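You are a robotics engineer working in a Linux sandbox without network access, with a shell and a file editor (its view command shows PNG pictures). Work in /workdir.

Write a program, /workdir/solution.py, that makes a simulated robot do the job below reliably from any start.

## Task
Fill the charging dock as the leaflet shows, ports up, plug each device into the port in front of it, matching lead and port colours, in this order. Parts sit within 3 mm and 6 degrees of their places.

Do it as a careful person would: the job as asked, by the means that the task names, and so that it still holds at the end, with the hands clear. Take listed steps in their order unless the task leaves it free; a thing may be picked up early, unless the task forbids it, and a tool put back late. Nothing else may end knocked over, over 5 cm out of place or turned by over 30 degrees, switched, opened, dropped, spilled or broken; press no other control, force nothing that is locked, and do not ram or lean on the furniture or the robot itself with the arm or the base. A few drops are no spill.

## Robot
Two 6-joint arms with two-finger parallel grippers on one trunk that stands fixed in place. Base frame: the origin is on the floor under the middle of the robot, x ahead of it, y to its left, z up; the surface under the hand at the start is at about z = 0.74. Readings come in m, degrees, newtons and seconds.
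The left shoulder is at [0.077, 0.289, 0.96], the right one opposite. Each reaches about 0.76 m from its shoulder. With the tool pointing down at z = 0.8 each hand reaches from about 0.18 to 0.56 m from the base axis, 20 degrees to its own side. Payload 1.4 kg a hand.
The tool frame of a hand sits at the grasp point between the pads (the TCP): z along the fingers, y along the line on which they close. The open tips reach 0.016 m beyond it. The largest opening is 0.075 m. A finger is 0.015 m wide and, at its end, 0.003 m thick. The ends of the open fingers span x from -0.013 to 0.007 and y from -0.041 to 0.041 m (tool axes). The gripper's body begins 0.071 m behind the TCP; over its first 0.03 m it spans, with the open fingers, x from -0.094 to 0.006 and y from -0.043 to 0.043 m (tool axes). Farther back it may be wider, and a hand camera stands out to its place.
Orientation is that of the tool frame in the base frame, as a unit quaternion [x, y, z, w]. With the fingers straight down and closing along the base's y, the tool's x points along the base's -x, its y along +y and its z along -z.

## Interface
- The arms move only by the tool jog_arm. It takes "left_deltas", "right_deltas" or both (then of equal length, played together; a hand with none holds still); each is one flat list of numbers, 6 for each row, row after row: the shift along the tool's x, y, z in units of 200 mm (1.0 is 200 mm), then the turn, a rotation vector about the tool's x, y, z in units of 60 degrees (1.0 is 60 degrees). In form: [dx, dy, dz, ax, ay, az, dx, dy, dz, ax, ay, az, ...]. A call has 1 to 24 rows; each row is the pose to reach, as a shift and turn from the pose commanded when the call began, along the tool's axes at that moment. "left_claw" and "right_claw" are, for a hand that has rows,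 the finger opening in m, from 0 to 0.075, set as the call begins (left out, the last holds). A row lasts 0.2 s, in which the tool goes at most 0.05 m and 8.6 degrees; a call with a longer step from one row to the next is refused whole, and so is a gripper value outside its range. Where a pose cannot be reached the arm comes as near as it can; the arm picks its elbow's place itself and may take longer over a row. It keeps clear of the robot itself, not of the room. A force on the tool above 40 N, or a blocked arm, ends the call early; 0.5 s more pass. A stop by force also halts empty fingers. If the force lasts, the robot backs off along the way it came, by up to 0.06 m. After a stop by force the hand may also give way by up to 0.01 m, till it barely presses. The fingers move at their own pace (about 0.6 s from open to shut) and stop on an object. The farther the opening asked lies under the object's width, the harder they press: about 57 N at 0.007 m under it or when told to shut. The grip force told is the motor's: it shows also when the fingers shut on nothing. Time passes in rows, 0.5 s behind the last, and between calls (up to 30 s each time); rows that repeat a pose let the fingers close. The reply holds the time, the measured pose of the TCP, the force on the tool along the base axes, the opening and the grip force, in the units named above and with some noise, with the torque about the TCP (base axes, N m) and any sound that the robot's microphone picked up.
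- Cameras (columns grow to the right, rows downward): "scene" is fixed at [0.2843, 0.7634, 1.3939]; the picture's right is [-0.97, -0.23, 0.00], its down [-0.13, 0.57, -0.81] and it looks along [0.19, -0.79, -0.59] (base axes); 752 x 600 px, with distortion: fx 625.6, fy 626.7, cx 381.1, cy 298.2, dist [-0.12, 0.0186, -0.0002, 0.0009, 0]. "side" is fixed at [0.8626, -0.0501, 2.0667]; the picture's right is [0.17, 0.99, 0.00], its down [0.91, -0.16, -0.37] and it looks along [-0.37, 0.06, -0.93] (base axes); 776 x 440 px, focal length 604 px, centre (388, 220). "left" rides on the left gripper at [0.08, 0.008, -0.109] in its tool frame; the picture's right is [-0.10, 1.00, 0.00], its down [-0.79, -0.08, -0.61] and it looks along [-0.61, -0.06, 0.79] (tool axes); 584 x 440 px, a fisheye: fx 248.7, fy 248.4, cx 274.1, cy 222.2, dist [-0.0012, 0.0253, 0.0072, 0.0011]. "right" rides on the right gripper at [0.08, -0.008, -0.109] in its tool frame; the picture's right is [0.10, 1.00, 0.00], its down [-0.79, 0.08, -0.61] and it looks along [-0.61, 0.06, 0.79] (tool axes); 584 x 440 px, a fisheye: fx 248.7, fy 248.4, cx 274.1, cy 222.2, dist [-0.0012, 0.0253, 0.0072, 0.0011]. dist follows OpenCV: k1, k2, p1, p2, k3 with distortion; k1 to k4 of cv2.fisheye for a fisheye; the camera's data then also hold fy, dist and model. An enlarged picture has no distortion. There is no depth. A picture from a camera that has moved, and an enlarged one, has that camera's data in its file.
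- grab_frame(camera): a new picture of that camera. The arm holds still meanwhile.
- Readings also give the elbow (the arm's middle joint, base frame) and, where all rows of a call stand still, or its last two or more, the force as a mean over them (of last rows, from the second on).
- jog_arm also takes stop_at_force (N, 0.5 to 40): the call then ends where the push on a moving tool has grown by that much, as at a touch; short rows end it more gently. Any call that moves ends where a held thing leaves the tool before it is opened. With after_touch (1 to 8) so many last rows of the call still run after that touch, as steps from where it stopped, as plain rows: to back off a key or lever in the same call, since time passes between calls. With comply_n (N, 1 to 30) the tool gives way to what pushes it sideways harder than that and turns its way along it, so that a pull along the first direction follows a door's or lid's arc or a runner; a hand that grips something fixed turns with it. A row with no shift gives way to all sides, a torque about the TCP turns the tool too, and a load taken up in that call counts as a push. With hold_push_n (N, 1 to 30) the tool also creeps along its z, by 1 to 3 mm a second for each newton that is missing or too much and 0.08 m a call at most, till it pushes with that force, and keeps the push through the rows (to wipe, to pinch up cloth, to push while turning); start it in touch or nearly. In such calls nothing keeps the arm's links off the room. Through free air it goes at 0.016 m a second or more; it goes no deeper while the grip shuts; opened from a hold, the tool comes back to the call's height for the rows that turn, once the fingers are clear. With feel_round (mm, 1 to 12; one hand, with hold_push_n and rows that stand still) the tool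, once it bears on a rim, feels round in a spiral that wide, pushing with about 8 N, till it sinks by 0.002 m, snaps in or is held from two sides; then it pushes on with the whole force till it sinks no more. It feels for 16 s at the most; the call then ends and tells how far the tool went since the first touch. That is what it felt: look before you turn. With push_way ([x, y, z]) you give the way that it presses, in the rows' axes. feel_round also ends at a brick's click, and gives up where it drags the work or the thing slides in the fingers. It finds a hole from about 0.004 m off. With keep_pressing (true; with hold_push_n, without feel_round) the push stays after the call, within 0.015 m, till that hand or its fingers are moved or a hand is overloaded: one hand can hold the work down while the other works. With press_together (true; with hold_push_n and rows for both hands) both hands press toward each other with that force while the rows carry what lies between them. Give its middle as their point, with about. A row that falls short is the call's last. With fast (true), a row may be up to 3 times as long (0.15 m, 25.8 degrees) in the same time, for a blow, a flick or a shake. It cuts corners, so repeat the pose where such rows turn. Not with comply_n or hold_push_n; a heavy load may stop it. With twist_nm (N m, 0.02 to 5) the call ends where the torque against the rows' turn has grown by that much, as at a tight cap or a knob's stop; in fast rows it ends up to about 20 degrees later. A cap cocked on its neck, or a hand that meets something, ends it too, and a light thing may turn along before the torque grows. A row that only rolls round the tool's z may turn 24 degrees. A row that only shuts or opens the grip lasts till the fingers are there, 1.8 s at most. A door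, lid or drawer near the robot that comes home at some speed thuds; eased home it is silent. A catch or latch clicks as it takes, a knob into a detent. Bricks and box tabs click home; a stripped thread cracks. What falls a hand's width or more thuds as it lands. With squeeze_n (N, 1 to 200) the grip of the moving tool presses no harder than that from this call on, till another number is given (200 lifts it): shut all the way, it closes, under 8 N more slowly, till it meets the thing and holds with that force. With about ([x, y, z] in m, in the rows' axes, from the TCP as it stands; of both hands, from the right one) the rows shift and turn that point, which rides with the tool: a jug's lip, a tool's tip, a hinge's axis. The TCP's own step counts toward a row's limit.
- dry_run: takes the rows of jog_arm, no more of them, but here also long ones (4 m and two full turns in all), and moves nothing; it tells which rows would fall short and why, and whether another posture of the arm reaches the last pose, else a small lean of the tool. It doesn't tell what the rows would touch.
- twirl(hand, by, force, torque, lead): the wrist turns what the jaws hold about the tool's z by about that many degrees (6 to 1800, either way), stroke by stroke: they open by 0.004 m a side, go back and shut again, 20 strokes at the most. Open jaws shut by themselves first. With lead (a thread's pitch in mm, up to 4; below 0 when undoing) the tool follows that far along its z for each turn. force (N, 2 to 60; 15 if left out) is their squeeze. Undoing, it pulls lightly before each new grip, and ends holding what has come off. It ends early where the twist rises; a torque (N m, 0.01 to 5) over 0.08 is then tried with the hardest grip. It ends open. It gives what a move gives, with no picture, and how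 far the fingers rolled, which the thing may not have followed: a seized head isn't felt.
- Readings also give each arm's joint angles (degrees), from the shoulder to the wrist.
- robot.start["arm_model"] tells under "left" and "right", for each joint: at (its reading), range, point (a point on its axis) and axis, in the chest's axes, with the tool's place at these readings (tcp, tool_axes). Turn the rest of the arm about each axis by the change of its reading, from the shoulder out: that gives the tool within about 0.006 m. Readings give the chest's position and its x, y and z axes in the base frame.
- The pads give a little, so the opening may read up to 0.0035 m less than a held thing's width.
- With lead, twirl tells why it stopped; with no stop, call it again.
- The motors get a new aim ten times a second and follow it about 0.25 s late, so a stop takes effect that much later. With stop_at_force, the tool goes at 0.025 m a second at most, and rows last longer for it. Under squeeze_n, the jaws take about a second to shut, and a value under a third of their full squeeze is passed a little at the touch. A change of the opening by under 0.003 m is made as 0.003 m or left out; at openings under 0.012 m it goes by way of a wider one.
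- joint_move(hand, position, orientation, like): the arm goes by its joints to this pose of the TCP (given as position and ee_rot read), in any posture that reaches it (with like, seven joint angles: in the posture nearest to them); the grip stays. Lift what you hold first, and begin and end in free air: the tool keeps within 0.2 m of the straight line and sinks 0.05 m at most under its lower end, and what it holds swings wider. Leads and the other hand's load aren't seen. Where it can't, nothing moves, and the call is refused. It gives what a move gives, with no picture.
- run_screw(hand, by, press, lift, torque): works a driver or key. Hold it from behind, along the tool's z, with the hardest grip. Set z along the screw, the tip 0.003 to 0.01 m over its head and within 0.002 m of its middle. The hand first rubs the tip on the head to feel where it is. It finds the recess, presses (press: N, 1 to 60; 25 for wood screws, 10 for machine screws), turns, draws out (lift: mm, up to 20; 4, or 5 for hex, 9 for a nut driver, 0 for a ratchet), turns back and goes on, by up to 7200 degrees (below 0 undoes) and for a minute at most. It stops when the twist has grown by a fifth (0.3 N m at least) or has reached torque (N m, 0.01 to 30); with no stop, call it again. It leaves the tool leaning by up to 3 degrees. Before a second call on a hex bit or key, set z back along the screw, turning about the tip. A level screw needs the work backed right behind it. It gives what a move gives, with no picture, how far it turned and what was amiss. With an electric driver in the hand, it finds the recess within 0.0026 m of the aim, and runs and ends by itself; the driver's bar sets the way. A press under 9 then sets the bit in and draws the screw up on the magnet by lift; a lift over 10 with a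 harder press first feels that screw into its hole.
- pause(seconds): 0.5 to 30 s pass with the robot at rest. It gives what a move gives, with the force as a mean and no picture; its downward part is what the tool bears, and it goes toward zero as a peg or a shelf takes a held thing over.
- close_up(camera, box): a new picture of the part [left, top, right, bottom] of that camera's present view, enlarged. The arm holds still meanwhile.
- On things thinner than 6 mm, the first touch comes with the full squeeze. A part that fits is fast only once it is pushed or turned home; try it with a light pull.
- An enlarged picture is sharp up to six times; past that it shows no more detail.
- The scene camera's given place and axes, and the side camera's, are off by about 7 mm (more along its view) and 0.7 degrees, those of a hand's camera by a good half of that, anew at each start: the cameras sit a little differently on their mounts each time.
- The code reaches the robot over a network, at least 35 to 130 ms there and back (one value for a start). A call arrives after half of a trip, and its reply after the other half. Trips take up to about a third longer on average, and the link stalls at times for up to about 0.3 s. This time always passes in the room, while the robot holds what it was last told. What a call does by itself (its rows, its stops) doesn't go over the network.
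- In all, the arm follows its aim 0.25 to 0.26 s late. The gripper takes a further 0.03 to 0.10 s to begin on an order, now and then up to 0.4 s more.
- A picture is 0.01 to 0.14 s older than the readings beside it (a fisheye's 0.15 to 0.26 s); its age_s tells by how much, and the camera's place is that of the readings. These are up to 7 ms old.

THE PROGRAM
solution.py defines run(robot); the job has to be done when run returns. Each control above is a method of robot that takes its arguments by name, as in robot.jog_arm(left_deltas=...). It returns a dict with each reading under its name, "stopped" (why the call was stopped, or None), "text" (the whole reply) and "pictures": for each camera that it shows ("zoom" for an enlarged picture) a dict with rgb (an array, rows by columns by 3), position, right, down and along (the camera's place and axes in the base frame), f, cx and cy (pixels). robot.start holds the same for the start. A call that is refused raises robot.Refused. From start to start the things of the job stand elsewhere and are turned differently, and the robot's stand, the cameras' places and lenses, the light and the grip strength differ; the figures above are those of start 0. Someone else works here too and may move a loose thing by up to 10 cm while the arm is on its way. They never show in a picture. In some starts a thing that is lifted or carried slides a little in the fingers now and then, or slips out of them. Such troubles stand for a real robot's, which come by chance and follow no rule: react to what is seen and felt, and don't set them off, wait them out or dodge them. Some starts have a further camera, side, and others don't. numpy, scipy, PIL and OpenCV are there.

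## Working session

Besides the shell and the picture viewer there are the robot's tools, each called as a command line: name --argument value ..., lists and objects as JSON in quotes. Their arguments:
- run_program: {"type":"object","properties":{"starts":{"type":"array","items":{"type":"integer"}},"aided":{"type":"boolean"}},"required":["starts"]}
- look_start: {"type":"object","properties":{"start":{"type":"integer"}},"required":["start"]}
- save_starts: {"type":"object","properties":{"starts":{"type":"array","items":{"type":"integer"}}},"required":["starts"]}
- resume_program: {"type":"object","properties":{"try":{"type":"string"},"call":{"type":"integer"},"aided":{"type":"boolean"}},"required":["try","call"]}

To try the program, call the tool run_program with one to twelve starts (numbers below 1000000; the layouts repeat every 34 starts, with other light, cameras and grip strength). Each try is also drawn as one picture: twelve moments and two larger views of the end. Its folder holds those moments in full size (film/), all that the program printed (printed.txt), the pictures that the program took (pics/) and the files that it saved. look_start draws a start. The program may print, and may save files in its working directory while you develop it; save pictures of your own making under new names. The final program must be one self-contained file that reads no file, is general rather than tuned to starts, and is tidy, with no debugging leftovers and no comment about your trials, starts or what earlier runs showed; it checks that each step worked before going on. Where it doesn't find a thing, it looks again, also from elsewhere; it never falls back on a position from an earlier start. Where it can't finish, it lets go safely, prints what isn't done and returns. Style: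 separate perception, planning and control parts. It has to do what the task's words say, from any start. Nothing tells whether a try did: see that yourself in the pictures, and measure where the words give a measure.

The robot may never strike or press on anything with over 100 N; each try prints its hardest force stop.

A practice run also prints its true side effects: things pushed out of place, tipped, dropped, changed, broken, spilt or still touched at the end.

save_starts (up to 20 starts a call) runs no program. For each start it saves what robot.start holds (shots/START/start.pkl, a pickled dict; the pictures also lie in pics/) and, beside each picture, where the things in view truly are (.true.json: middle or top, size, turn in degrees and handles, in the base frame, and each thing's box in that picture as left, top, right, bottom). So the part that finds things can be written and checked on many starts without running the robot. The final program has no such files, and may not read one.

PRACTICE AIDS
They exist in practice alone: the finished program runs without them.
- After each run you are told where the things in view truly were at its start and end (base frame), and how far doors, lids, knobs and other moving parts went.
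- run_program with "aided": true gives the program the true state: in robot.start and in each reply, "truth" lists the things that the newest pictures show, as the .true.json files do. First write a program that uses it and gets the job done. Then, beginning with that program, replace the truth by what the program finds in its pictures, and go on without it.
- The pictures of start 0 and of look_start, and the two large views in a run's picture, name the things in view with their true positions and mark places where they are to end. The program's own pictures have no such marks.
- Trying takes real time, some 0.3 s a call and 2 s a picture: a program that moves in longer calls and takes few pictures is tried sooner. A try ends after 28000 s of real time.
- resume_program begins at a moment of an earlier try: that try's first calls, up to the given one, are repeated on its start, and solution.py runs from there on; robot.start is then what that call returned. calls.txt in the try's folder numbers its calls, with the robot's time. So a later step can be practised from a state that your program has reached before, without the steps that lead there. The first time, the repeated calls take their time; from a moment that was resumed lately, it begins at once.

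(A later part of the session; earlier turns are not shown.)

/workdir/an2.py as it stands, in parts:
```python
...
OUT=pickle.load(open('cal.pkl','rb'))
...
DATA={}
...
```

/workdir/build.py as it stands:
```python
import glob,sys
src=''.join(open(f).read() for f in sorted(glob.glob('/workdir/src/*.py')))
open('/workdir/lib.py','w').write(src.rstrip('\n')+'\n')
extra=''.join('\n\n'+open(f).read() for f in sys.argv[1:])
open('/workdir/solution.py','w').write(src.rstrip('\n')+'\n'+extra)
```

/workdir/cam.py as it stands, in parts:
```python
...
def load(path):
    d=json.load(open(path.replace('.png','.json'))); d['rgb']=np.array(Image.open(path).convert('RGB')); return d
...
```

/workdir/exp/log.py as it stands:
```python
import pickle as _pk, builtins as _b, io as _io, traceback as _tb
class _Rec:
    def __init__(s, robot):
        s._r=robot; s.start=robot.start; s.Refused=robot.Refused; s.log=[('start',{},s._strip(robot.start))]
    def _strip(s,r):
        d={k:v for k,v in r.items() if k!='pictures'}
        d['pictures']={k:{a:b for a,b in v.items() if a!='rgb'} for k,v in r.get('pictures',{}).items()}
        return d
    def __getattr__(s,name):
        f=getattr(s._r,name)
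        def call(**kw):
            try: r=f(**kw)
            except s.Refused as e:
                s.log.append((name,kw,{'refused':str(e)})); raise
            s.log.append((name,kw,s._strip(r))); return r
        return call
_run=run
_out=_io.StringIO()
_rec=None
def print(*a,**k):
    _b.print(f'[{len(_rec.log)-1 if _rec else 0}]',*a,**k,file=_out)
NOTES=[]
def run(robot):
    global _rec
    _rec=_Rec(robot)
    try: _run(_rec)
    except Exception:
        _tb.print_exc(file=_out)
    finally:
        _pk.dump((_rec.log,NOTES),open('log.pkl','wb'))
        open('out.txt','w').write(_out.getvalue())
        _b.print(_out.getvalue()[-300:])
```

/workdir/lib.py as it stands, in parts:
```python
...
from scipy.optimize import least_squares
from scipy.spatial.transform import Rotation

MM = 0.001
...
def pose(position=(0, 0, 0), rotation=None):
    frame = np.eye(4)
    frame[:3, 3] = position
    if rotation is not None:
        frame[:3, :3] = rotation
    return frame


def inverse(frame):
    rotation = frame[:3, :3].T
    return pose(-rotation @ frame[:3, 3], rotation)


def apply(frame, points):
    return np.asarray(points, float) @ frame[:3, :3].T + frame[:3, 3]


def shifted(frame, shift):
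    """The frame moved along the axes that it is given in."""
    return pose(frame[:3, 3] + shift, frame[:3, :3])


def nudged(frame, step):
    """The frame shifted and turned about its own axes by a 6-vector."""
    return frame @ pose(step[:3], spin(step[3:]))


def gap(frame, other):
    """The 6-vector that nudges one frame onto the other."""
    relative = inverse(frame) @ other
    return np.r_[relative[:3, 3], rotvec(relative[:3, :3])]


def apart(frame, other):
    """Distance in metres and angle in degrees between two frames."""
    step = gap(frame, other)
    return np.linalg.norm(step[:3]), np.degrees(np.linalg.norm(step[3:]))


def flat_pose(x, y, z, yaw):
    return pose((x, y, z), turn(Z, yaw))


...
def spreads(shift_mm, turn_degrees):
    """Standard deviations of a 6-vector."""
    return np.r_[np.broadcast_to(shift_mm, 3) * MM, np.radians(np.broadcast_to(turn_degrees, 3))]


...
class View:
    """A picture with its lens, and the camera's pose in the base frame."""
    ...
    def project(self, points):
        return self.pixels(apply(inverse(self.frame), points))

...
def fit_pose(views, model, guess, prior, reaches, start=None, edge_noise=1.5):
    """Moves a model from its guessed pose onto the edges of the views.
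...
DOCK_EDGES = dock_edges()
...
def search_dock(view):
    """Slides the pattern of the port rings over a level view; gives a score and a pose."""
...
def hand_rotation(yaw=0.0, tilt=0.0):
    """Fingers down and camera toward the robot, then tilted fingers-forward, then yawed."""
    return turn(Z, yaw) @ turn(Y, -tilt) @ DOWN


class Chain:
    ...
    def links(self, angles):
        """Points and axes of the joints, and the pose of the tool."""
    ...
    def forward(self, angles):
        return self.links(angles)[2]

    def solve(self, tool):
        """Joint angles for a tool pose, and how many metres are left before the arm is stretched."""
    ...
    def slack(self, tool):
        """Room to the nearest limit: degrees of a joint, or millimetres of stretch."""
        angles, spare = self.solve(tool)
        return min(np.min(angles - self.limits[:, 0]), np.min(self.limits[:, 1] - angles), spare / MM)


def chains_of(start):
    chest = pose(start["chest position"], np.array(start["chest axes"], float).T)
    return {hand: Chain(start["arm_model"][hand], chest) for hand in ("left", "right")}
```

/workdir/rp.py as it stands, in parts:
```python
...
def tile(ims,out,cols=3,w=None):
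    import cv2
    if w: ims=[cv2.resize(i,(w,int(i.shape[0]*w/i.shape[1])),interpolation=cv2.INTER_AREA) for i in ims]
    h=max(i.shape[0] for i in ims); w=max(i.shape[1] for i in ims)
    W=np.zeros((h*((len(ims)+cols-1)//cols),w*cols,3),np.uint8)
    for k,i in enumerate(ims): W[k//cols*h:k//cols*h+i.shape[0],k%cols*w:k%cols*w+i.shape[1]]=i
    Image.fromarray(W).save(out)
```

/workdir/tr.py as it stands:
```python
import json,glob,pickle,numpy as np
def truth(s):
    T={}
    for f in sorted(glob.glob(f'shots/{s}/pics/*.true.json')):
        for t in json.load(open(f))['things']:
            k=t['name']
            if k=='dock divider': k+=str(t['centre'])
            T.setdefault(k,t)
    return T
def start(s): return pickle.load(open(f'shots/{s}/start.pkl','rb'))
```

```bash
cd /workdir; cat > an4.py <<'E'
from an2 import *
def fitn(s,h,mode):
    S,dock,_=OUT[s]; c=chains_of(S)[h]; rs=DATA[s,h]
    T0=pose(S[h+'_position'],Rotation.from_quat(S[h+'_ee_rot']).as_matrix())
    nom=pose((.08,.008*c.side,-.109),(inverse(T0)@View({**S['pictures'][h],'rgb':np.zeros((4,4,3),np.uint8)}).told)[:3,:3])
    for r in rs:
        if 'qq' not in r: r['qq']=c.solve(r['told']@inverse(nom))[0]; r['m']=inverse(c.forward(r['qq']))@r['told']
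    pr=np.r_[spreads(4,.5),spreads([10,10,2],[.02,.02,.05]),np.full(6,3.),np.array([0,.3,.3,.5,1,1])*('g' in mode)+1e-6,np.full(6,.02*('l' in mode)+1e-6),np.full(6,.1*('d' in mode)+1e-6),spreads(3,.5)*('b' in mode)+1e-9]
    def res(x):
        x=x*pr; Dk=nudged(dock,x[6:12])@inverse(dock)
        return np.array([gap(nudged(pose(c.root),x[36:42])@pose(-c.root)@nudged(c.forward(r['qq']+x[12:18]+x[18:24]*r['g']+x[24:30]*(r['qq']-[0,30,90,40,90,0])+x[30:36]*r['dir'])@r['m'],x[:6]),Dk@r['cam']) for r in rs])
    o=least_squares(lambda x:np.r_[(res(x)/spreads(.4,.08)).ravel(),x],np.zeros(42),max_nfev=6)
    e=res(o.x); x=o.x*pr
    print(s,h,mode,'rms',np.sqrt((e**2).mean(0))*U,'tip',np.sqrt(np.mean([(r['tip']@k*U)[:3]**2 for r,k in zip(rs,e)],0)),'dock',(dock[:3,3]+x[6:9])*1000,'off',x[12:18],{'':'','g':x[18:24],'gd':x[30:36],'gl':x[24:30]*100,'gb':x[36:42]*U}[mode])
for mode in ('','g','gd','gl','gb'):
    for s,h in [(0,'left'),(0,'right'),(1,'left'),(1,'right'),(21,'right')]: fitn(s,h,mode)
E
python3 an4.py
```

```text
0 left  rms [0.62 0.95 0.47 0.13 0.12 0.12] tip [0.78 0.72 0.85] dock [469.15 -50.37 778.99] off [-0.31  0.59 -0.08  2.17  0.11  0.99] 
0 right  rms [0.47 0.49 0.33 0.12 0.12 0.16] tip [0.39 0.54 0.29] dock [471.12 -52.66 775.8 ] off [ 0.39  0.03  0.58  0.52  1.52 -1.85] 
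1 left  rms [0.38 0.33 0.37 0.07 0.17 0.11] tip [0.38 0.57 0.35] dock [487.22  -2.59 776.94] off [ 0.43  0.35 -0.8  -1.74  1.22  3.09] 
1 right  rms [0.56 1.05 0.74 0.26 0.22 0.26] tip [1.12 0.6  0.91] dock [478.54  -0.93 776.16] off [-0.34  0.42  0.01 -0.42 -0.77 -2.62] 
21 right  rms [0.49 0.91 0.71 0.21 0.22 0.23] tip [1.03 0.6  0.81] dock [472.14  -0.83 778.03] off [-0.15  0.23  0.16  0.99 -0.06 -1.15] 
0 left g rms [0.51 0.65 0.53 0.1  0.1  0.09] tip [0.53 0.63 0.77] dock [467.5  -50.24 779.53] off [-0.15 -0.77 -1.68  2.4   0.18  1.16] [-0.    0.13  0.31  0.26  1.17  0.01]
0 right g rms [0.45 0.47 0.32 0.12 0.11 0.13] tip [0.37 0.54 0.3 ] dock [470.92 -52.64 776.25] off [ 0.41 -0.19 -1.03  0.81  1.5  -1.83] [-0.    0.03  0.26  0.07  0.64 -0.  ]
1 left g rms [0.36 0.32 0.38 0.06 0.16 0.09] tip [0.38 0.54 0.33] dock [486.67  -2.22 776.74] off [ 0.44  0.12 -0.15 -1.72  1.26  3.11] [ 0.    0.02 -0.13  0.36  1.19  0.02]
1 right g rms [0.53 0.9  0.77 0.25 0.24 0.23] tip [0.99 0.68 1.  ] dock [478.52  -0.53 777.33] off [-0.26 -0.04 -3.72 -0.09 -0.69 -2.55] [-0.    0.05  0.66 -0.22 -1.14 -0.01]
21 right g rms [0.47 0.76 0.72 0.21 0.23 0.2 ] tip [0.87 0.65 0.86] dock [472.1   -0.55 778.66] off [-0.09 -0.13 -3.23  1.3  -0.02 -1.09] [-0.    0.05  0.6  -0.12 -0.32  0.01]
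0 left gd rms [0.49 0.64 0.53 0.1  0.08 0.09] tip [0.49 0.58 0.77] dock [468.01 -50.23 779.51] off [-0.19 -0.65 -1.5   2.42  0.18  1.12] [-0.03 -0.01  0.02 -0.02 -0.04 -0.07]
0 right gd rms [0.44 0.48 0.32 0.12 0.11 0.13] tip [0.38 0.54 0.31] dock [470.95 -52.67 776.13] off [ 0.4  -0.23 -1.1   0.76  1.52 -1.83] [ 0.   -0.01  0.01  0.02 -0.03 -0.03]
1 left gd rms [0.43 0.28 0.38 0.06 0.1  0.07] tip [0.34 0.46 0.33] dock [486.82  -2.49 776.55] off [ 0.44  0.16 -0.12 -1.85  1.22  3.11] [-0.02 -0.02 -0.   -0.   -0.08 -0.11]
1 right gd rms [0.53 0.88 0.7  0.24 0.22 0.23] tip [0.93 0.59 0.98] dock [478.74  -0.58 776.74] off [-0.27  0.15 -3.65 -0.27 -0.66 -2.55] [-0.04  0.01 -0.06  0.02 -0.12 -0.04]
21 right gd rms [0.49 0.74 0.67 0.2  0.21 0.2 ] tip [0.79 0.58 0.85] dock [472.22  -0.6  778.2 ] off [-0.09  0.   -3.09  1.13  0.01 -1.09] [-0.02 -0.   -0.06  0.01 -0.12 -0.05]
0 left gl rms [0.49 0.66 0.52 0.1  0.1  0.09] tip [0.55 0.62 0.78] dock [466.99 -49.9  779.46] off [-0.2  -0.98 -1.28  2.54  0.19  1.17] [ 0.11 -0.38 -0.43 -0.63 -0.63 -0.05]
0 right gl rms [0.42 0.44 0.28 0.12 0.12 0.11] tip [0.34 0.5  0.27] dock [470.27 -52.73 776.04] off [ 0.35 -0.33 -0.82  0.71  1.54 -1.81] [ 0.38  0.09 -0.06  0.06  0.39  0.01]
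1 left gl rms [0.36 0.31 0.38 0.05 0.13 0.09] tip [0.38 0.51 0.32] dock [486.6   -2.47 775.97] off [ 0.46  0.95 -0.32 -1.96  1.24  3.16] [-0.06  0.77 -0.24 -0.16 -0.76 -0.32]
1 right gl rms [0.5  0.88 0.79 0.24 0.25 0.21] tip [1.02 0.64 1.01] dock [477.86  -0.7  777.07] off [-0.34 -0.9  -2.95 -0.33 -0.65 -2.51] [ 0.36 -0.93 -0.22 -0.07  1.33 -0.15]
21 right gl rms [0.42 0.72 0.74 0.2  0.23 0.19] tip [0.89 0.62 0.87] dock [471.5   -0.68 778.37] off [-0.18 -0.85 -2.61  1.01  0.01 -1.06] [ 0.4  -0.68 -0.05  0.19  0.73 -0.17]
0 left gb rms [0.47 0.25 0.35 0.05 0.09 0.07] tip [0.35 0.6  0.26] dock [467.4  -50.67 777.39] off [-0.2   0.04 -0.51  2.27 -0.3   1.22] [ 0.68  0.06 -3.12  0.28 -0.76  0.01]
0 right gb rms [0.39 0.29 0.31 0.06 0.09 0.07] tip [0.3  0.53 0.27] dock [471.13 -52.69 776.11] off [ 0.34  0.27 -0.68  0.72  1.4  -1.87] [ 0.35  0.24 -0.26  0.2  -0.78  0.01]
1 left gb rms [0.36 0.25 0.36 0.05 0.14 0.09] tip [0.37 0.53 0.28] dock [485.47  -1.98 776.42] off [ 0.4   0.46 -0.06 -1.75  1.16  3.11] [-0.94  0.18 -0.93 -0.14 -0.52 -0.01]
1 right gb rms [0.41 0.36 0.58 0.04 0.12 0.06] tip [0.59 0.55 0.4 ] dock [477.09  -0.44 776.72] off [-0.34  1.11 -0.53 -0.35 -1.28 -2.46] [-0.19  0.04 -1.61  0.04 -1.8  -0.01]
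21 right gb rms [0.4  0.37 0.54 0.05 0.15 0.08] tip [0.58 0.6  0.39] dock [471.4   -0.48 777.11] off [-0.17  0.84 -0.57  1.12 -0.54 -1.04] [ 0.32  0.04 -2.49 -0.   -1.5  -0.  ]
```

```bash
cd /workdir; cat > src/12_solid.py <<'E'

class Solid:
    """A convex body, given by the planes of its faces."""

    def __init__(self, normals, offsets):
        self.normals, self.offsets = normals, offsets

    @staticmethod
    def box(frame, size):
        normals = np.vstack([np.eye(3), -np.eye(3)])
        return Solid(normals, np.tile(np.asarray(size) / 2, 2)).placed(frame)

    @staticmethod
    def hull(points):
        planes = np.unique(ConvexHull(points).equations.round(6), axis=0)
        return Solid(planes[:, :3], -planes[:, 3])

    def placed(self, frame):
        normals = self.normals @ frame[:3, :3].T
        return Solid(normals, self.offsets + normals @ frame[:3, 3])

    def distance(self, points):
        """About how far points lie outside; below zero inside."""
        heights = points @ self.normals.T - self.offsets
        return np.maximum(heights.max(-1), np.minimum(np.linalg.norm(np.maximum(heights, 0), axis=-1), 1.5 * heights.max(-1)))

    def hides(self, eye, points, margin=0.0):
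        """Whether the body, grown by a margin, lies between the eye and each point."""
        height = self.normals @ eye - self.offsets - margin
        rate = (points - eye) @ self.normals.T
        crossing = -height / np.where(np.abs(rate) < 1e-12, 1e-12, rate)
        enter = np.where(rate < 0, crossing, 0).max(-1)
        leave = np.where(rate >= 0, crossing, 1).min(-1)
        return np.maximum(enter, 0) < np.minimum(leave, 1)


def in_sight(eye, points, solids, margin=MM):
    seen = np.ones(points.shape[:-1], bool)
    for solid in solids:
        seen &= ~solid.hides(eye, points, margin)
    return seen

E
sed -i 's/^from scipy.spatial.transform import Rotation/from scipy.spatial import ConvexHull\nfrom scipy.spatial.transform import Rotation/' src/00_head.py
cat > src/52_calib.py <<'E'

def adjoint(frame):
    """Carries a 6-vector from a frame's own axes to the axes that the frame is given in."""
    rotation = frame[:3, :3]
    return np.block([[rotation, np.cross(frame[:3, 3], rotation.T).T], [np.zeros((3, 3)), rotation]])


class Calibration:
    """Learns, from sightings of the dock, where a hand truly is for a given reading.

    It estimates the seat of the camera, the seat of the arm, and each joint's zero and sag.
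    """

    PRIOR = np.r_[spreads(4, 0.45), spreads(8, [1.0, 1.2, 0.5]), np.radians([0.8, 0.8, 1.2, 2, 2, 2.5]),
                  np.radians([1e-3, 0.1, 0.2, 0.4, 0.8, 0.5])]
    WOBBLE = spreads(0.45, 0.1)

    def __init__(self, chain, nominal_mount):
        self.chain, self.nominal_mount = chain, nominal_mount
        self.values = np.zeros(len(self.PRIOR))
        self.covariance = np.diag(self.PRIOR ** 2)
        self.sightings, self.seats = [], []

    @property
    def mount(self):
        """The camera's pose in the tool frame."""
        return nudged(self.nominal_mount, self.values[:6])

    def posture(self, reading):
        """The joint angles behind a reading, and the torques that the arm's weight puts on them."""
        angles = self.chain.solve(reading)[0]
        points, axes, tool = self.chain.links(angles)
        masses = [(points[1:3].mean(0), 1.0), (points[2:4].mean(0), 0.9), (points[4], 0.45),
                  (apply(tool, (-0.044, 0, -0.16)), 0.4), (apply(tool, (-0.04, 0, -0.1)), 0.6)]
        torques = [sum(-9.81 * mass * ((place - points[j])[1] * axes[j][0] - (place - points[j])[0] * axes[j][1])
                       for place, mass in masses[max(j - 1, 0):]) for j in range(6)]
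        return angles, np.array(torques), inverse(tool) @ reading

    def bent(self, posture):
        angles, torques, remainder = posture
        root = pose(self.chain.root)
        seat = nudged(root, self.values[6:12]) @ inverse(root)
        points, axes, tool = self.chain.links(angles + np.degrees(self.values[12:18] + self.values[18:] * torques))
        return apply(seat, points), axes @ seat[:3, :3].T, seat @ tool @ remainder

    def true_tool(self, reading):
        return self.bent(self.posture(reading))[2]

    def reading_for(self, tool):
        reading = tool
        for _ in range(3):
            reading = reading @ inverse(self.true_tool(reading)) @ tool
        return reading

    def camera_and_slopes(self, posture):
        points, axes, tool = self.bent(posture)
        camera = tool @ self.mount
        joints = np.vstack([np.cross(axes, camera[:3, 3] - points) @ camera[:3, :3], axes @ camera[:3, :3]])
        joints = np.hstack([joints[:6], joints[6:]]).T
        return camera, np.hstack([np.eye(6), adjoint(inverse(camera) @ pose(self.chain.root)), joints, joints * posture[1]])

    def add_sighting(self, reading, camera, dock, information):
        """Takes in a camera pose that was measured against the dock."""
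        carry = adjoint(inverse(camera) @ dock)
        noise = carry @ np.linalg.inv(information + np.diag(spreads(100, 30) ** -2)) @ carry.T
        self.sightings.append((self.posture(reading), camera, np.linalg.inv(noise + np.diag(self.WOBBLE ** 2))))
        self.refit(3 if len(self.sightings) < 8 else 1)

    def add_seat(self, mount, information):
        """Takes in a camera seat that was measured against the fingers."""
        self.seats.append((mount, information))
        self.refit(2)

    def refit(self, rounds):
        for _ in range(rounds):
            normal = np.diag(self.PRIOR ** -2.0)
            pull = -normal @ self.values
            for mount, information in self.seats:
                normal[:6, :6] += information
                pull[:6] += information @ gap(self.mount, mount)
            for posture, measured, information in self.sightings:
                camera, slopes = self.camera_and_slopes(posture)
                error = gap(camera, measured)
                expected = np.linalg.inv(information) + slopes @ self.covariance @ slopes.T
                trust = 1 / (1 + (error @ np.linalg.solve(expected, error) / 40) ** 2)
                normal += trust * slopes.T @ information @ slopes
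                pull += trust * slopes.T @ information @ error
            self.values = self.values + np.linalg.solve(normal, pull)
        self.covariance = np.linalg.inv(normal)

E
python3 build.py; cat > an5.py <<'E'
from lib import *
from rp import *
from tr import truth
np.set_printoptions(linewidth=200,suppress=True,precision=2)
U=np.r_[[1000]*3,[57.3]*3]
OUT=pickle.load(open('cal.pkl','rb')); CAL={}
for s,(S,dock,rows) in OUT.items():
    for h,c in chains_of(S).items():
        m0=inverse(c.tool)@View({**S['pictures'][h],'rgb':np.zeros((4,4,3),np.uint8)}).told
        K=Calibration(c,m0); pe=[]; ms=[]
        for r in rows:
            if r['h']!=h or r['n']!='close_up': continue
            rd=r['told']@inverse(m0); pe.append(np.linalg.norm(gap(K.true_tool(rd),r['cam']@inverse(K.mount))[:3])*1000)
            K.add_sighting(rd,r['cam'],dock,r['info']); ms.append(K.values[:3]*1000)
        CAL[s,h]=K
        print(s,h,np.round(pe[:12],1),'mount',ms[3],ms[7],K.values[:6]*U,'sd',np.sqrt(np.diag(K.covariance))[:3]*1000)
pickle.dump(CAL,open('cal2.pkl','wb'))
E
python3 an5.py
```

```text
0 left [14.5  1.5  2.1  1.1  3.8  0.7  0.4  1.9  1.1  1.6  0.8  0.7] mount [-2.98  2.38  0.89] [-1.67  1.02  1.52] [-2.25  0.21  2.05  0.16  0.2   0.18] sd [1.01 0.75 0.64]
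0 right [8.5 3.2 3.  1.8 1.1 0.8 0.8 0.5 0.9 1.  1.  0.5] mount [ 0.7  -0.89  3.1 ] [ 0.84 -3.07  4.68] [ 0.54 -4.14  5.29 -0.47  0.41  0.22] sd [0.97 0.66 0.5 ]
1 left [13.4  1.5  1.4  1.1  1.2  2.2  1.5  0.7  1.2  1.5  1.   0.5] mount [-0.15 -0.35 -1.91] [-2.57 -1.51 -0.83] [-1.82 -2.35 -1.   -0.38  0.15  0.05] sd [0.99 0.69 0.57]
1 right [7.7 4.2 1.8 2.8 3.2 1.8 0.8 0.9 0.9 0.9 1.  1.1] mount [-1.37  1.49 -5.69] [-0.32  3.2  -6.11] [-1.03  3.16 -6.4   0.03  0.46  0.3 ] sd [0.97 0.67 0.5 ]
4 left [3.3 2.1 0.9 3.1 1.  0.6 1.1 1.5 2.  0.8 0.8 0.6] mount [2.06 2.38 2.22] [2.61 3.53 0.78] [ 2.25  1.8   2.07 -0.19 -0.05 -0.1 ] sd [0.98 0.79 0.57]
4 right [7.4 2.5 1.9 2.6 1.1 0.7 0.9 0.6 1.  1.1 0.4 1.4] mount [-0.9  -0.8   4.76] [-1.23  0.8   4.46] [-1.77  0.84  3.84  0.01  0.11  0.06] sd [1.12 1.16 1.02]
21 left [4.1 1.5 0.5 0.8 0.9 2.1 1.2 0.5 0.7 1.7 0.9 0.5] mount [-0.93 -0.79 -2.19] [-2.53 -1.16 -0.87] [-1.9  -1.64 -1.26 -0.01  0.16  0.04] sd [0.99 0.67 0.55]
21 right [8.  3.8 2.9 2.1 1.4 1.4 0.6 1.8 0.2 1.  0.8 1.7] mount [ 1.52 -3.82 -5.61] [ 1.53 -3.76 -4.34] [ 1.01 -4.63 -4.59 -0.1  -0.18 -0.21] sd [1.01 0.67 0.49]
```

```bash
cd /workdir; cat > exp/e2.py <<'E'
class Arm0:
    def __init__(s,robot,hand,chain):
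        s.r,s.h,s.c=robot,hand,chain; s.take(robot.start); s.cmd=s.read
        s.fv=View(robot.start['pictures'][hand]); s.m0=inverse(chain.tool)@s.fv.told; s.K=Calibration(chain,s.m0)
    def take(s,r):
        s.read=pose(r[s.h+'_position'],Rotation.from_quat(r[s.h+'_ee_rot']).as_matrix()); s.last=r
    def play(s,path,**kw):
        for i in range(0,len(path),24):
            rows=[gap(s.cmd,F)/np.r_[[.2]*3,[np.radians(60)]*3] for F in path[i:i+24]]
            s.take(s.r.jog_arm(**{s.h+'_deltas':[float(x) for x in np.ravel(rows)]},**kw)); s.cmd=path[i:i+24][-1]
    def go(s,F,**kw):
        a,b=s.c.solve(s.cmd)[0],s.c.solve(F)[0]
        for n in range(1,100):
            P=[s.cmd]+[s.c.forward(a+(b-a)*k/n) for k in range(1,n)]+[F]
            d=np.array([apart(p,q) for p,q in zip(P,P[1:])])
            if d[:,0].max()<.045 and d[:,1].max()<8: break
        s.play(P[1:]+[F,F],**kw)
    def got(s,F,**kw): s.go(s.K.reading_for(F),**kw)
    def zoom(s,pts,m=8):
        s.fv.frame=s.K.true_tool(s.read)@s.K.mount; px=s.fv.project(pts); px=px[px[:,0]>-1000]
        box=np.clip(np.r_[px.min(0)-m,px.max(0)+m],0,[583,439,583,439])
        v=View(s.r.close_up(camera=s.h,box=[int(x) for x in box])['pictures']['zoom'])
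        v.reading=v.told@inverse(s.m0); v.frame=s.K.true_tool(v.reading)@s.K.mount; return v
    def sight(s,dock):
        v=s.zoom(apply(dock,[(x,y,0) for x in(-.06,.05) for y in (-.11,.11)]),15)
        F=search_dock(v)[1] if len(s.K.sightings)<5 else dock
        f=fit_pose([v],lambda v,fr:DOCK_EDGES,F,spreads(30,8),[6*MM,4*MM,3*MM,2*MM,1.2*MM,1*MM])
        if f.support>.55: s.K.add_sighting(v.reading,dock@inverse(f.frame)@v.frame,dock,f.information)
def fixed_zoom(robot,cam,pts):
    v=View(robot.start['pictures'][cam]); px=v.project(pts); box=np.clip(np.r_[px.min(0),px.max(0)],0,[v.width-1,v.height-1]*2)
    if box[2]-box[0]>20 and box[3]-box[1]>20: robot.close_up(camera=cam,box=[int(x) for x in box])
CUBE=np.array(list(itertools.product((-.5,.5),repeat=3)))
U=np.r_[[1000]*3,[57.3]*3]
def calib(robot,A,dock,N=12):
    rng=np.random.default_rng(1)
    park={h:pose((0.2,a.c.side*0.5,1.02),hand_rotation(0,0)) for h,a in A.items()}
    for h in A: A[h].go(shifted(A[h].cmd,(0,0,0.03))); A[h].go(park[h])
    for h,a in A.items():
        n=0
        while n<N:
            F=pose((rng.uniform(.3,.58),dock[1,3]+a.c.side*rng.uniform(-.12,.3),rng.uniform(.93,1.0)),hand_rotation(rng.uniform(-90,90) if n%2 else rng.uniform(-25,25),rng.uniform(-15,50)))
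            if a.c.slack(F)<8: continue
            qa,qb=a.c.solve(a.cmd)[0],a.c.solve(F)[0]
            if min(a.c.forward(qa+(qb-qa)*t)[2,3] for t in np.linspace(0,1,9))<.92: continue
            a.fv.frame=F@a.m0
            px=a.fv.project(apply(dock,[(x,y,0) for x in(-.06,.05) for y in (-.11,.11)]))
            if px[:,0].min()<70 or px[:,0].max()>480 or px[:,1].min()<20 or px[:,1].max()>250: continue
            a.go(F); n+=1; a.sight(dock)
        a.go(shifted(a.cmd,(-0.03,0,0.02))); a.go(park[h])
    return park
E
cat > exp/e2m.py <<'E'
def run(robot):
    np.set_printoptions(linewidth=200,suppress=True,precision=2)
    C=chains_of(robot.start); rng=np.random.default_rng(2)
    v=View(robot.start['pictures']['side']); dock=search_dock(v)[1]
    dock=flat_pose(0.475 if dock[0,3]<.5 else .525,round(dock[1,3]*20)/20,0.776,0)
    A={h:Arm0(robot,h,C[h]) for h in C}
    park=calib(robot,A,dock,16)
    T=robot.start['truth']
    for h,a in A.items():
        a.got(pose((0.25,a.c.side*0.58,0.93),hand_rotation(a.c.side*20,-8)))
        for w in (0.075,0.03):
            a.play([a.cmd]*4,**{h+'_claw':w})
            v=a.zoom(apply(a.K.true_tool(a.read),[(.007,y,z) for y in(-w/2-.012,w/2+.012) for z in (.02,-.04)]))
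            NOTES.append(('finger',h,len(_rec.log)-1,a.last[h+'_width'],a.K.mount,v.frame))
        a.play([a.cmd]*4,**{h+'_claw':0.075})
        a.go(park[h])
    a=A['left']
    for t in T:
        if t['name'] in('small phone','big battery pack','slim battery pack','pocket speaker'):
            p=np.array(t['centre'])
            for dy in (-.05,.05):
                F=pose((min(p[0]-.03,.5),max(p[1]+dy,-.0),0.94),hand_rotation(0,10))
                if a.c.slack(F)<5: continue
                a.got(F); v=a.zoom(p+CUBE*[.09,.09,.14]); NOTES.append(('thing',t,len(_rec.log)-1,v.frame))
    p=np.mean([t['centre'] for t in T if t['name']=='dock divider'],0)
    for d in [(-.05,0,.17),(0,.08,.17),(0.02,-.1,.17)]:
        a.got(pose(p+d,hand_rotation(0,10))); v=a.zoom(p+CUBE*[.1,.26,.07]); NOTES.append(('rack',T,len(_rec.log)-1,v.frame))
    a.go(park['left'])
    a=A['right']
    F=pose(dock[:3,3]+(0,-.05,.16),hand_rotation(0,20)); a.got(F)
    for cam in('scene','side'): fixed_zoom(robot,cam,apply(F,CUBE*[.26,.2,.34]+(-.03,0,-.13)))
    NOTES.append(('hand',len(_rec.log)-2,a.K.true_tool(a.read)))
    F=a.cmd
    for k in range(4):
        a.take(robot.pause(seconds=0.5)); print('still',gap(F,a.read)*U)
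    for mode in ('plain','dither2','dither1','circle'):
        E=[]
        for k in range(8):
            G=shifted(F,rng.uniform(-4,4,3)*MM)
            if mode=='plain': P=[G,G]
            elif mode=='circle': P=[shifted(G,r*MM*np.array([np.cos(i*1.57),np.sin(i*1.57),np.cos(i*1.57+.8)])) for i,r in enumerate(np.linspace(2.5,0,9))]
            else: P=[shifted(G,np.array([1,1,1])*r*MM*(2 if mode=='dither2' else 1)) for r in (1.5,-1.2,.9,-.6,.3,0)]
            a.play(P); E.append(gap(G,a.read)*U)
        print(mode,'mean',np.mean(E,0),'sd',np.std(E,0))
    F=pose(dock[:3,3]+(-.015,-.056,.026),hand_rotation(0,0)); a.got(shifted(F,(0,0,.05)),right_claw=0.0); a.got(F); F=a.cmd
    for k in list(range(4,22,2))+[14,8,0]:
        a.play([shifted(F,(0,0,-k*MM))]*2); print('press',k,gap(F,a.read)*U,a.last['right_ft_force'],a.last['stopped'],(a.K.true_tool(a.read)[2,3]-dock[2,3])*1000)
    a.play([shifted(F,(0,0,-k*MM)) for k in range(2,22,2)],stop_at_force=6); print(a.last['text'])
    a.cmd=a.read; a.play([shifted(a.cmd,(0,0,.03))]*2); print(gap(a.cmd,a.read)*U)
    NOTES.append(('cal',{h:a.K.values for h,a in A.items()},dock))
E
python3 build.py exp/e2.py exp/e2m.py exp/log.py
```

```text
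(no output)
```

run_program --starts '[0,2,9,16,25,33]' --aided true

```text
start 0: the program ran to its end; ended at 235 s after 164 calls; force stops 0; side effects: none; picture: runs/007_start0/film.png
truly, at the start (base frame, m): dock divider middle [0.389, 0.297, 0.775], turned -97.0 degrees; dock divider middle [0.384, 0.261, 0.775], turned -97.0 degrees; dock divider middle [0.38, 0.225, 0.775], turned -97.0 degrees; dock divider middle [0.376, 0.19, 0.775], turned -97.0 degrees; dock divider middle [0.372, 0.154, 0.775], turned -97.0 degrees; small phone middle [0.368, 0.118, 0.807], turned -97.0 degrees; big battery pack middle [0.487, 0.314, 0.792], turned 104.0 degrees; slim battery pack middle [0.602, 0.2, 0.786], turned -121.0 degrees; pocket speaker middle [0.57, 0.378, 0.78], turned 93.0 degrees; short red lead middle [0.239, -0.275, 0.742]; wide red plug middle [0.268, -0.177, 0.744], turned -24.0 degrees; narrow red plug middle [0.282, -0.19, 0.744], turned -16.0 degrees; short white lead middle [0.605, -0.23, 0.742]; wide white plug middle [0.583, -0.131, 0.744], turned 2.0 degrees; narrow white plug middle [0.621, -0.131, 0.744], turned 2.0 degrees; short blue lead middle [0.341, -0.258, 0.742]
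truly, at the end (base frame, m): dock divider middle [0.389, 0.297, 0.775], turned -97.0 degrees; dock divider middle [0.384, 0.261, 0.775], turned -97.0 degrees; dock divider middle [0.38, 0.225, 0.775], turned -97.0 degrees; dock divider middle [0.376, 0.19, 0.775], turned -97.0 degrees; dock divider middle [0.372, 0.154, 0.775], turned -97.0 degrees; small phone middle [0.368, 0.118, 0.807], turned -97.0 degrees; big battery pack middle [0.487, 0.314, 0.792], turned 104.0 degrees; slim battery pack middle [0.602, 0.2, 0.786], turned -121.0 degrees; pocket speaker middle [0.57, 0.378, 0.78], turned 93.0 degrees; short red lead middle [0.239, -0.275, 0.742]; wide red plug middle [0.268, -0.177, 0.744], turned -24.0 degrees; narrow red plug middle [0.282, -0.19, 0.744], turned -16.0 degrees; short white lead middle [0.605, -0.23, 0.742]; wide white plug middle [0.583, -0.131, 0.744], turned 2.0 degrees; narrow white plug middle [0.621, -0.131, 0.744], turned 2.0 degrees; short blue lead middle [0.341, -0.258, 0.742]
position: [0.0001, -0.0001, 0.9601]
chest axes: [[1.0, 0.0, 0.0], [0.0, 1.0, 0.0], [0.0, 0.0, 1.0]]
stopped in row 2 (right hand): the force on the tool changed by as much as was asked; the commanded pose now lies on the row's line, as far along as the tool got
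[164] [0.53 0.49 2.72 0.   0.   0.  ]

start 2: the program ran to its end; ended at 221 s after 162 calls; force stops 0; side effects: none; picture: runs/007_start2/film.png
truly, at the start (base frame, m): dock divider middle [0.486, 0.382, 0.775], turned -80.0 degrees; dock divider middle [0.492, 0.347, 0.775], turned -80.0 degrees; dock divider middle [0.498, 0.311, 0.775], turned -80.0 degrees; dock divider middle [0.505, 0.276, 0.775], turned -80.0 degrees; dock divider middle [0.511, 0.24, 0.775], turned -80.0 degrees; small phone middle [0.517, 0.205, 0.807], turned -80.0 degrees; big battery pack middle [0.331, 0.143, 0.792], turned -44.0 degrees; slim battery pack middle [0.357, 0.226, 0.786], turned 11.0 degrees; pocket speaker middle [0.619, 0.077, 0.78], turned -170.0 degrees; short red lead middle [0.286, -0.195, 0.742]; wide red plug middle [0.319, -0.099, 0.744], turned -30.0 degrees; narrow red plug middle [0.352, -0.119, 0.744], turned -30.0 degrees; short white lead middle [0.636, -0.247, 0.743]; wide white plug middle [0.643, -0.144, 0.744], turned -11.0 degrees; narrow white plug middle [0.669, -0.155, 0.744], turned -9.0 degrees; short blue lead middle [0.453, -0.293, 0.742]
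truly, at the end (base frame, m): dock divider middle [0.486, 0.382, 0.775], turned -80.0 degrees; dock divider middle [0.492, 0.347, 0.775], turned -80.0 degrees; dock divider middle [0.498, 0.311, 0.775], turned -80.0 degrees; dock divider middle [0.505, 0.276, 0.775], turned -80.0 degrees; dock divider middle [0.511, 0.24, 0.775], turned -80.0 degrees; small phone middle [0.517, 0.205, 0.807], turned -80.0 degrees; big battery pack middle [0.331, 0.143, 0.792], turned -44.0 degrees; slim battery pack middle [0.357, 0.226, 0.786], turned 11.0 degrees; pocket speaker middle [0.619, 0.077, 0.78], turned -170.0 degrees; short red lead middle [0.286, -0.195, 0.742]; wide red plug middle [0.319, -0.099, 0.744], turned -30.0 degrees; narrow red plug middle [0.352, -0.119, 0.744], turned -30.0 degrees; short white lead middle [0.636, -0.247, 0.743]; wide white plug middle [0.643, -0.144, 0.744], turned -11.0 degrees; narrow white plug middle [0.669, -0.155, 0.744], turned -9.0 degrees; short blue lead middle [0.453, -0.293, 0.742]
on: [-0.0001, 0.0001, 0.9599]
chest axes: [[1.0, 0.0, 0.0], [0.0, 1.0, 0.0], [0.0, 0.0, 1.0]]
stopped in row 3 (right hand): the force on the tool changed by as much as was asked; the commanded pose now lies on the row's line, as far along as the tool got
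[162] [ 1.69 -1.73  3.34  0.57  0.11 -0.11]

start 9: the program ran to its end; ended at 212 s after 162 calls; force stops 1, the hardest at 40 N; side effects: none; picture: runs/007_start9/film.png
truly, at the start (base frame, m): dock divider middle [0.444, 0.305, 0.775], turned -94.0 degrees; dock divider middle [0.441, 0.269, 0.775], turned -94.0 degrees; dock divider middle [0.439, 0.233, 0.775], turned -94.0 degrees; dock divider middle [0.436, 0.197, 0.775], turned -94.0 degrees; dock divider middle [0.434, 0.161, 0.775], turned -94.0 degrees; small phone middle [0.432, 0.126, 0.807], turned -94.0 degrees; big battery pack middle [0.574, 0.265, 0.792], turned -112.0 degrees; slim battery pack middle [0.331, 0.037, 0.786], turned 127.0 degrees; pocket speaker middle [0.535, 0.108, 0.78], turned 46.0 degrees; short red lead middle [0.347, -0.316, 0.746]; wide red plug middle [0.339, -0.215, 0.744], turned -7.0 degrees; narrow red plug middle [0.377, -0.221, 0.744], turned -7.0 degrees; short white lead middle [0.618, -0.381, 0.743]; wide white plug middle [0.63, -0.28, 0.744], turned -15.0 degrees; narrow white plug middle [0.666, -0.292, 0.744], turned -18.0 degrees; short blue lead middle [0.348, -0.376, 0.742]
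truly, at the end (base frame, m): dock divider middle [0.444, 0.305, 0.775], turned -94.0 degrees; dock divider middle [0.441, 0.269, 0.775], turned -94.0 degrees; dock divider middle [0.439, 0.233, 0.775], turned -94.0 degrees; dock divider middle [0.436, 0.197, 0.775], turned -94.0 degrees; dock divider middle [0.434, 0.161, 0.775], turned -94.0 degrees; small phone middle [0.432, 0.126, 0.807], turned -94.0 degrees; big battery pack middle [0.574, 0.265, 0.792], turned -112.0 degrees; slim battery pack middle [0.331, 0.037, 0.786], turned 127.0 degrees; pocket speaker middle [0.535, 0.108, 0.78], turned 46.0 degrees; short red lead middle [0.347, -0.316, 0.746]; wide red plug middle [0.339, -0.215, 0.744], turned -7.0 degrees; narrow red plug middle [0.377, -0.221, 0.744], turned -7.0 degrees; short white lead middle [0.618, -0.381, 0.743]; wide white plug middle [0.63, -0.28, 0.744], turned -15.0 degrees; narrow white plug middle [0.666, -0.292, 0.744], turned -18.0 degrees; short blue lead middle [0.348, -0.376, 0.742]
xes: [[1.0, 0.0, 0.0], [0.0, 1.0, 0.0], [0.0, 0.0, 1.0]]
stops so far: 1, the hardest at 40 N
stopped in row 3 (right hand): the force on the tool changed by as much as was asked; the commanded pose now lies on the row's line, as far along as the tool got
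[162] [ 0.11 -0.14  2.1   0.    0.23 -0.11]

start 16: the program ran to its end; ended at 222 s after 160 calls; force stops 0; side effects: none; picture: runs/007_start16/film.png
truly, at the start (base frame, m): dock divider middle [0.509, 0.305, 0.775], turned -100.0 degrees; dock divider middle [0.502, 0.269, 0.775], turned -100.0 degrees; dock divider middle [0.496, 0.234, 0.775], turned -100.0 degrees; dock divider middle [0.489, 0.198, 0.775], turned -100.0 degrees; dock divider middle [0.483, 0.163, 0.775], turned -100.0 degrees; small phone middle [0.476, 0.128, 0.807], turned -100.0 degrees; big battery pack middle [0.582, 0.0, 0.792], turned -30.0 degrees; slim battery pack middle [0.322, 0.27, 0.786], turned -21.0 degrees; pocket speaker middle [0.222, 0.082, 0.78], turned -138.0 degrees; short red lead middle [0.448, -0.396, 0.743]; wide red plug middle [0.387, -0.315, 0.744], turned 26.0 degrees; narrow red plug middle [0.421, -0.299, 0.744], turned 24.0 degrees; short white lead middle [0.544, -0.352, 0.743]; wide white plug middle [0.532, -0.252, 0.744], turned -6.0 degrees; narrow white plug middle [0.57, -0.257, 0.744], turned -6.0 degrees; short blue lead middle [0.474, -0.413, 0.743]
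truly, at the end (base frame, m): dock divider middle [0.509, 0.305, 0.775], turned -100.0 degrees; dock divider middle [0.502, 0.269, 0.775], turned -100.0 degrees; dock divider middle [0.496, 0.234, 0.775], turned -100.0 degrees; dock divider middle [0.489, 0.198, 0.775], turned -100.0 degrees; dock divider middle [0.483, 0.163, 0.775], turned -100.0 degrees; small phone middle [0.476, 0.128, 0.807], turned -100.0 degrees; big battery pack middle [0.582, 0.0, 0.792], turned -30.0 degrees; slim battery pack middle [0.322, 0.27, 0.786], turned -21.0 degrees; pocket speaker middle [0.222, 0.082, 0.78], turned -138.0 degrees; short red lead middle [0.448, -0.396, 0.743]; wide red plug middle [0.387, -0.315, 0.744], turned 26.0 degrees; narrow red plug middle [0.421, -0.299, 0.744], turned 24.0 degrees; short white lead middle [0.544, -0.352, 0.743]; wide white plug middle [0.532, -0.252, 0.744], turned -6.0 degrees; narrow white plug middle [0.57, -0.257, 0.744], turned -6.0 degrees; short blue lead middle [0.474, -0.413, 0.743]
ion: [0.0001, 0.0001, 0.9601]
chest axes: [[1.0, 0.0, 0.0], [0.0, 1.0, 0.0], [0.0, 0.0, 1.0]]
stopped in row 3 (right hand): the force on the tool changed by as much as was asked; the commanded pose now lies on the row's line, as far along as the tool got
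[160] [ 0.81 -0.1   1.55  0.    0.11 -0.  ]

start 25: the program ran to its end; ended at 217 s after 158 calls; force stops 0; side effects: none; picture: runs/007_start25/film.png
truly, at the start (base frame, m): dock divider middle [0.39, 0.295, 0.775], turned -110.0 degrees; dock divider middle [0.378, 0.261, 0.775], turned -110.0 degrees; dock divider middle [0.366, 0.228, 0.775], turned -110.0 degrees; dock divider middle [0.353, 0.194, 0.775], turned -110.0 degrees; dock divider middle [0.341, 0.16, 0.775], turned -110.0 degrees; small phone middle [0.329, 0.126, 0.807], turned -110.0 degrees; big battery pack middle [0.501, 0.384, 0.792], turned 16.0 degrees; slim battery pack middle [0.546, 0.113, 0.786], turned 86.0 degrees; pocket speaker middle [0.586, 0.018, 0.78], turned 102.0 degrees; short red lead middle [0.312, -0.371, 0.742]; wide red plug middle [0.313, -0.269, 0.744], turned -11.0 degrees; narrow red plug middle [0.35, -0.278, 0.744], turned -11.0 degrees; short white lead middle [0.691, -0.322, 0.742]; wide white plug middle [0.665, -0.224, 0.744], turned 4.0 degrees; narrow white plug middle [0.703, -0.223, 0.744], turned 4.0 degrees; short blue lead middle [0.547, -0.291, 0.742]
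truly, at the end (base frame, m): dock divider middle [0.39, 0.295, 0.775], turned -110.0 degrees; dock divider middle [0.378, 0.261, 0.775], turned -110.0 degrees; dock divider middle [0.366, 0.228, 0.775], turned -110.0 degrees; dock divider middle [0.353, 0.194, 0.775], turned -110.0 degrees; dock divider middle [0.341, 0.16, 0.775], turned -110.0 degrees; small phone middle [0.329, 0.126, 0.807], turned -110.0 degrees; big battery pack middle [0.501, 0.384, 0.792], turned 16.0 degrees; slim battery pack middle [0.546, 0.113, 0.786], turned 86.0 degrees; pocket speaker middle [0.586, 0.018, 0.78], turned 102.0 degrees; short red lead middle [0.312, -0.371, 0.742]; wide red plug middle [0.313, -0.269, 0.744], turned -11.0 degrees; narrow red plug middle [0.35, -0.278, 0.744], turned -11.0 degrees; short white lead middle [0.691, -0.322, 0.742]; wide white plug middle [0.665, -0.224, 0.744], turned 4.0 degrees; narrow white plug middle [0.703, -0.223, 0.744], turned 4.0 degrees; short blue lead middle [0.547, -0.291, 0.742]
on: [0.0002, -0.0001, 0.9599]
chest axes: [[1.0, 0.0, 0.0], [0.0, 1.0, 0.0], [0.0, 0.0, 1.0]]
stopped in row 5 (right hand): the force on the tool changed by as much as was asked; the commanded pose now lies on the row's line, as far along as the tool got
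[158] [ 0.71 -0.3   0.69  0.    0.    0.  ]

start 33: the program ran to its end; ended at 217 s after 162 calls; force stops 0; side effects: none; picture: runs/007_start33/film.png
truly, at the start (base frame, m): dock divider middle [0.492, 0.371, 0.775], turned -88.0 degrees; dock divider middle [0.493, 0.335, 0.775], turned -88.0 degrees; dock divider middle [0.495, 0.299, 0.775], turned -88.0 degrees; dock divider middle [0.496, 0.263, 0.775], turned -88.0 degrees; dock divider middle [0.498, 0.227, 0.775], turned -88.0 degrees; small phone middle [0.499, 0.191, 0.807], turned -88.0 degrees; big battery pack middle [0.582, 0.129, 0.792], turned -109.0 degrees; slim battery pack middle [0.331, 0.306, 0.786], turned 102.0 degrees; pocket speaker middle [0.587, 0.343, 0.78], turned -116.0 degrees; short red lead middle [0.272, -0.172, 0.742]; wide red plug middle [0.306, -0.076, 0.744], turned -30.0 degrees; narrow red plug middle [0.338, -0.096, 0.744], turned -30.0 degrees; short white lead middle [0.609, -0.222, 0.742]; wide white plug middle [0.539, -0.148, 0.744], turned 32.0 degrees; narrow white plug middle [0.572, -0.128, 0.744], turned 32.0 degrees; short blue lead middle [0.467, -0.357, 0.742]
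truly, at the end (base frame, m): dock divider middle [0.492, 0.371, 0.775], turned -88.0 degrees; dock divider middle [0.493, 0.335, 0.775], turned -88.0 degrees; dock divider middle [0.495, 0.299, 0.775], turned -88.0 degrees; dock divider middle [0.496, 0.263, 0.775], turned -88.0 degrees; dock divider middle [0.498, 0.227, 0.775], turned -88.0 degrees; small phone middle [0.499, 0.191, 0.807], turned -88.0 degrees; big battery pack middle [0.582, 0.129, 0.792], turned -109.0 degrees; slim battery pack middle [0.331, 0.306, 0.786], turned 102.0 degrees; pocket speaker middle [0.587, 0.343, 0.78], turned -116.0 degrees; short red lead middle [0.272, -0.172, 0.742]; wide red plug middle [0.306, -0.076, 0.744], turned -30.0 degrees; narrow red plug middle [0.338, -0.096, 0.744], turned -30.0 degrees; short white lead middle [0.609, -0.222, 0.742]; wide white plug middle [0.539, -0.148, 0.744], turned 32.0 degrees; narrow white plug middle [0.572, -0.128, 0.744], turned 32.0 degrees; short blue lead middle [0.467, -0.357, 0.742]
ition: [0.0001, -0.0, 0.9599]
chest axes: [[1.0, 0.0, 0.0], [0.0, 1.0, 0.0], [0.0, 0.0, 1.0]]
stopped in row 2 (right hand): the force on the tool changed by as much as was asked; the commanded pose now lies on the row's line, as far along as the tool got
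[162] [-0.43 -1.53 -0.57 -0.12 -0.    0.11]
```

```bash
cd /workdir; cat runs/007_start0/out.txt | cut -c1-160; grep -h -E "plain|dither|circle" runs/007_start{2,9}/out.txt
```

```text
[113] still [ 2.7   2.01 -0.85 -0.19 -0.11 -0.34]
[114] still [ 2.7   2.01 -0.85 -0.19 -0.11 -0.34]
[115] still [ 2.7   2.01 -0.85 -0.19 -0.11 -0.34]
[116] still [ 2.7   2.01 -0.85 -0.19 -0.11 -0.34]
[124] plain mean [ 0.88  1.13 -0.01 -0.01 -0.05 -0.25] sd [0.67 0.59 0.7  0.13 0.11 0.07]
[132] dither2 mean [-0.23  0.04 -0.49  0.   -0.12 -0.15] sd [0.67 0.52 0.36 0.08 0.08 0.07]
[140] dither1 mean [ 0.24  0.3  -0.32  0.1  -0.07 -0.18] sd [0.67 0.23 0.58 0.08 0.08 0.11]
[148] circle mean [ 0.51 -0.3   0.05  0.15 -0.01 -0.22] sd [0.59 0.59 0.7  0.12 0.1  0.09]
[151] press 4 [-0.06  0.32  3.27 -0.04 -0.21 -0.17] [0.2, -0.6, 1.1] None 22.739522793707167
[152] press 6 [ 0.84  0.02  5.36 -0.03 -0.09 -0.17] [0.8, 1.0, 0.9] None 20.649485243033673
[153] press 8 [-0.06 -0.21  7.26 -0.03 -0.09 -0.17] [-3.9, -1.5, 0.1] None 18.752589082523418
[154] press 10 [ 0.46 -0.08  8.96 -0.03 -0.09 -0.17] [0.3, -0.1, 1.8] None 17.055542361719912
[155] press 12 [ 0.75 -0.34 10.45 -0.04 -0.21 -0.17] [-0.6, 0.0, 1.5] None 15.557403819516313
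[156] press 14 [ 0.76 -0.35 10.95 -0.04 -0.21 -0.17] [3.5, 2.1, 5.0] None 15.058382009960681
[157] press 16 [ 0.45 -0.65 11.24 -0.15 -0.09 -0.17] [4.9, 2.5, 7.7] None 14.750961037924505
[158] press 18 [ 0.66 -0.37 11.65 -0.15 -0.09 -0.17] [7.1, 2.5, 9.9] None 14.350211280239833
[159] press 20 [ 0.44 -0.97 11.83 -0.15  0.02 -0.16] [-0.3, -0.7, 11.8] None 14.15703403228019
[160] press 14 [ 0.34 -0.64 10.94 -0.15  0.02 -0.16] [-7.5, -2.7, 1.9] None 15.053124444303624
[161] press 8 [ 0.05 -0.14  8.16 -0.15  0.02 -0.16] [0.9, 0.2, -1.2] None 17.84454824565984
[162] press 0 [ 0.14  0.58  1.28 -0.15  0.02 -0.28] [0.1, -0.4, -2.1] None 24.730943730987608
[163] t: 233.6
left_position: [0.2007, 0.5, 1.0197]
left_ee_rot: [0.001, 1.0, 0.001, 0.0]
left_ft_force: [-0.2, -0.3, -0.1]
left_moment: [-0.02, 0.01, 0.0]
left_width: 0.0747
left_finger_force: 0.0
left_joint angles: [-47.2, 0.5, 0.0, 95.1, 84.3, 90.1, -47.3]
left_elbow: [0.0748, 0.3161, 1.2241]
right_position: [0.4603, -0.1039, 0.8021]
right_ee_rot: [0.017, 1.0, 0.017, 0.002]
right_ft_force: [0.1, -0.6, -0.8]
right_moment: [-0.01, 0.04, 0.02]
right_width: 0.0
right_finger_force: 43.9
right_joint angles: [23.1, 55.5, 0.0, 63.6, 59.9, 88.4, 25.2]
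right_elbow: [0.2791, -0.2069, 1.1092]
right joints allow a turn about the tool's z of: [90.0, -150.0]
chest position: [0.0001, -0.0001, 0.9601]
chest axes: [[1.0, 0.0, 0.0], [0.0, 1.0, 0.0], [0.0, 0.0, 1.0]]
stopped in row 2 (right hand): the force on the tool changed by as much as was asked; the commanded pose now lies on the row's line, as far along as the tool go
[164] [0.53 0.49 2.72 0.   0.   0.  ]
[122] plain mean [ 7.65 -1.29 19.3  -0.01  0.08  0.16] sd [0.85 0.26 1.16 0.09 0.13 0.06]
[130] dither2 mean [ 6.59 -1.14 18.21  0.05 -0.03  0.17] sd [0.42 0.26 0.7  0.11 0.07 0.06]
[138] dither1 mean [ 7.19 -1.22 19.07  0.14  0.01  0.19] sd [0.54 0.19 0.63 0.05 0.08 0.08]
[146] circle mean [ 7.47 -1.13 19.29  0.13  0.05  0.2 ] sd [0.83 0.47 0.61 0.11 0.1  0.06]
[122] plain mean [ 6.61 -0.22 15.38 -0.01 -0.07  0.14] sd [0.48 0.25 0.72 0.12 0.13 0.08]
[130] dither2 mean [ 6.24 -0.1  15.2   0.08 -0.12  0.23] sd [0.4  0.28 0.33 0.08 0.08 0.04]
[138] dither1 mean [ 6.38 -0.2  15.4   0.13 -0.08  0.2 ] sd [0.27 0.4  0.23 0.09 0.05 0.07]
[146] circle mean [ 6.37 -0.28 15.34  0.07 -0.05  0.17] sd [0.28 0.22 0.15 0.08 0.05 0.05]
```

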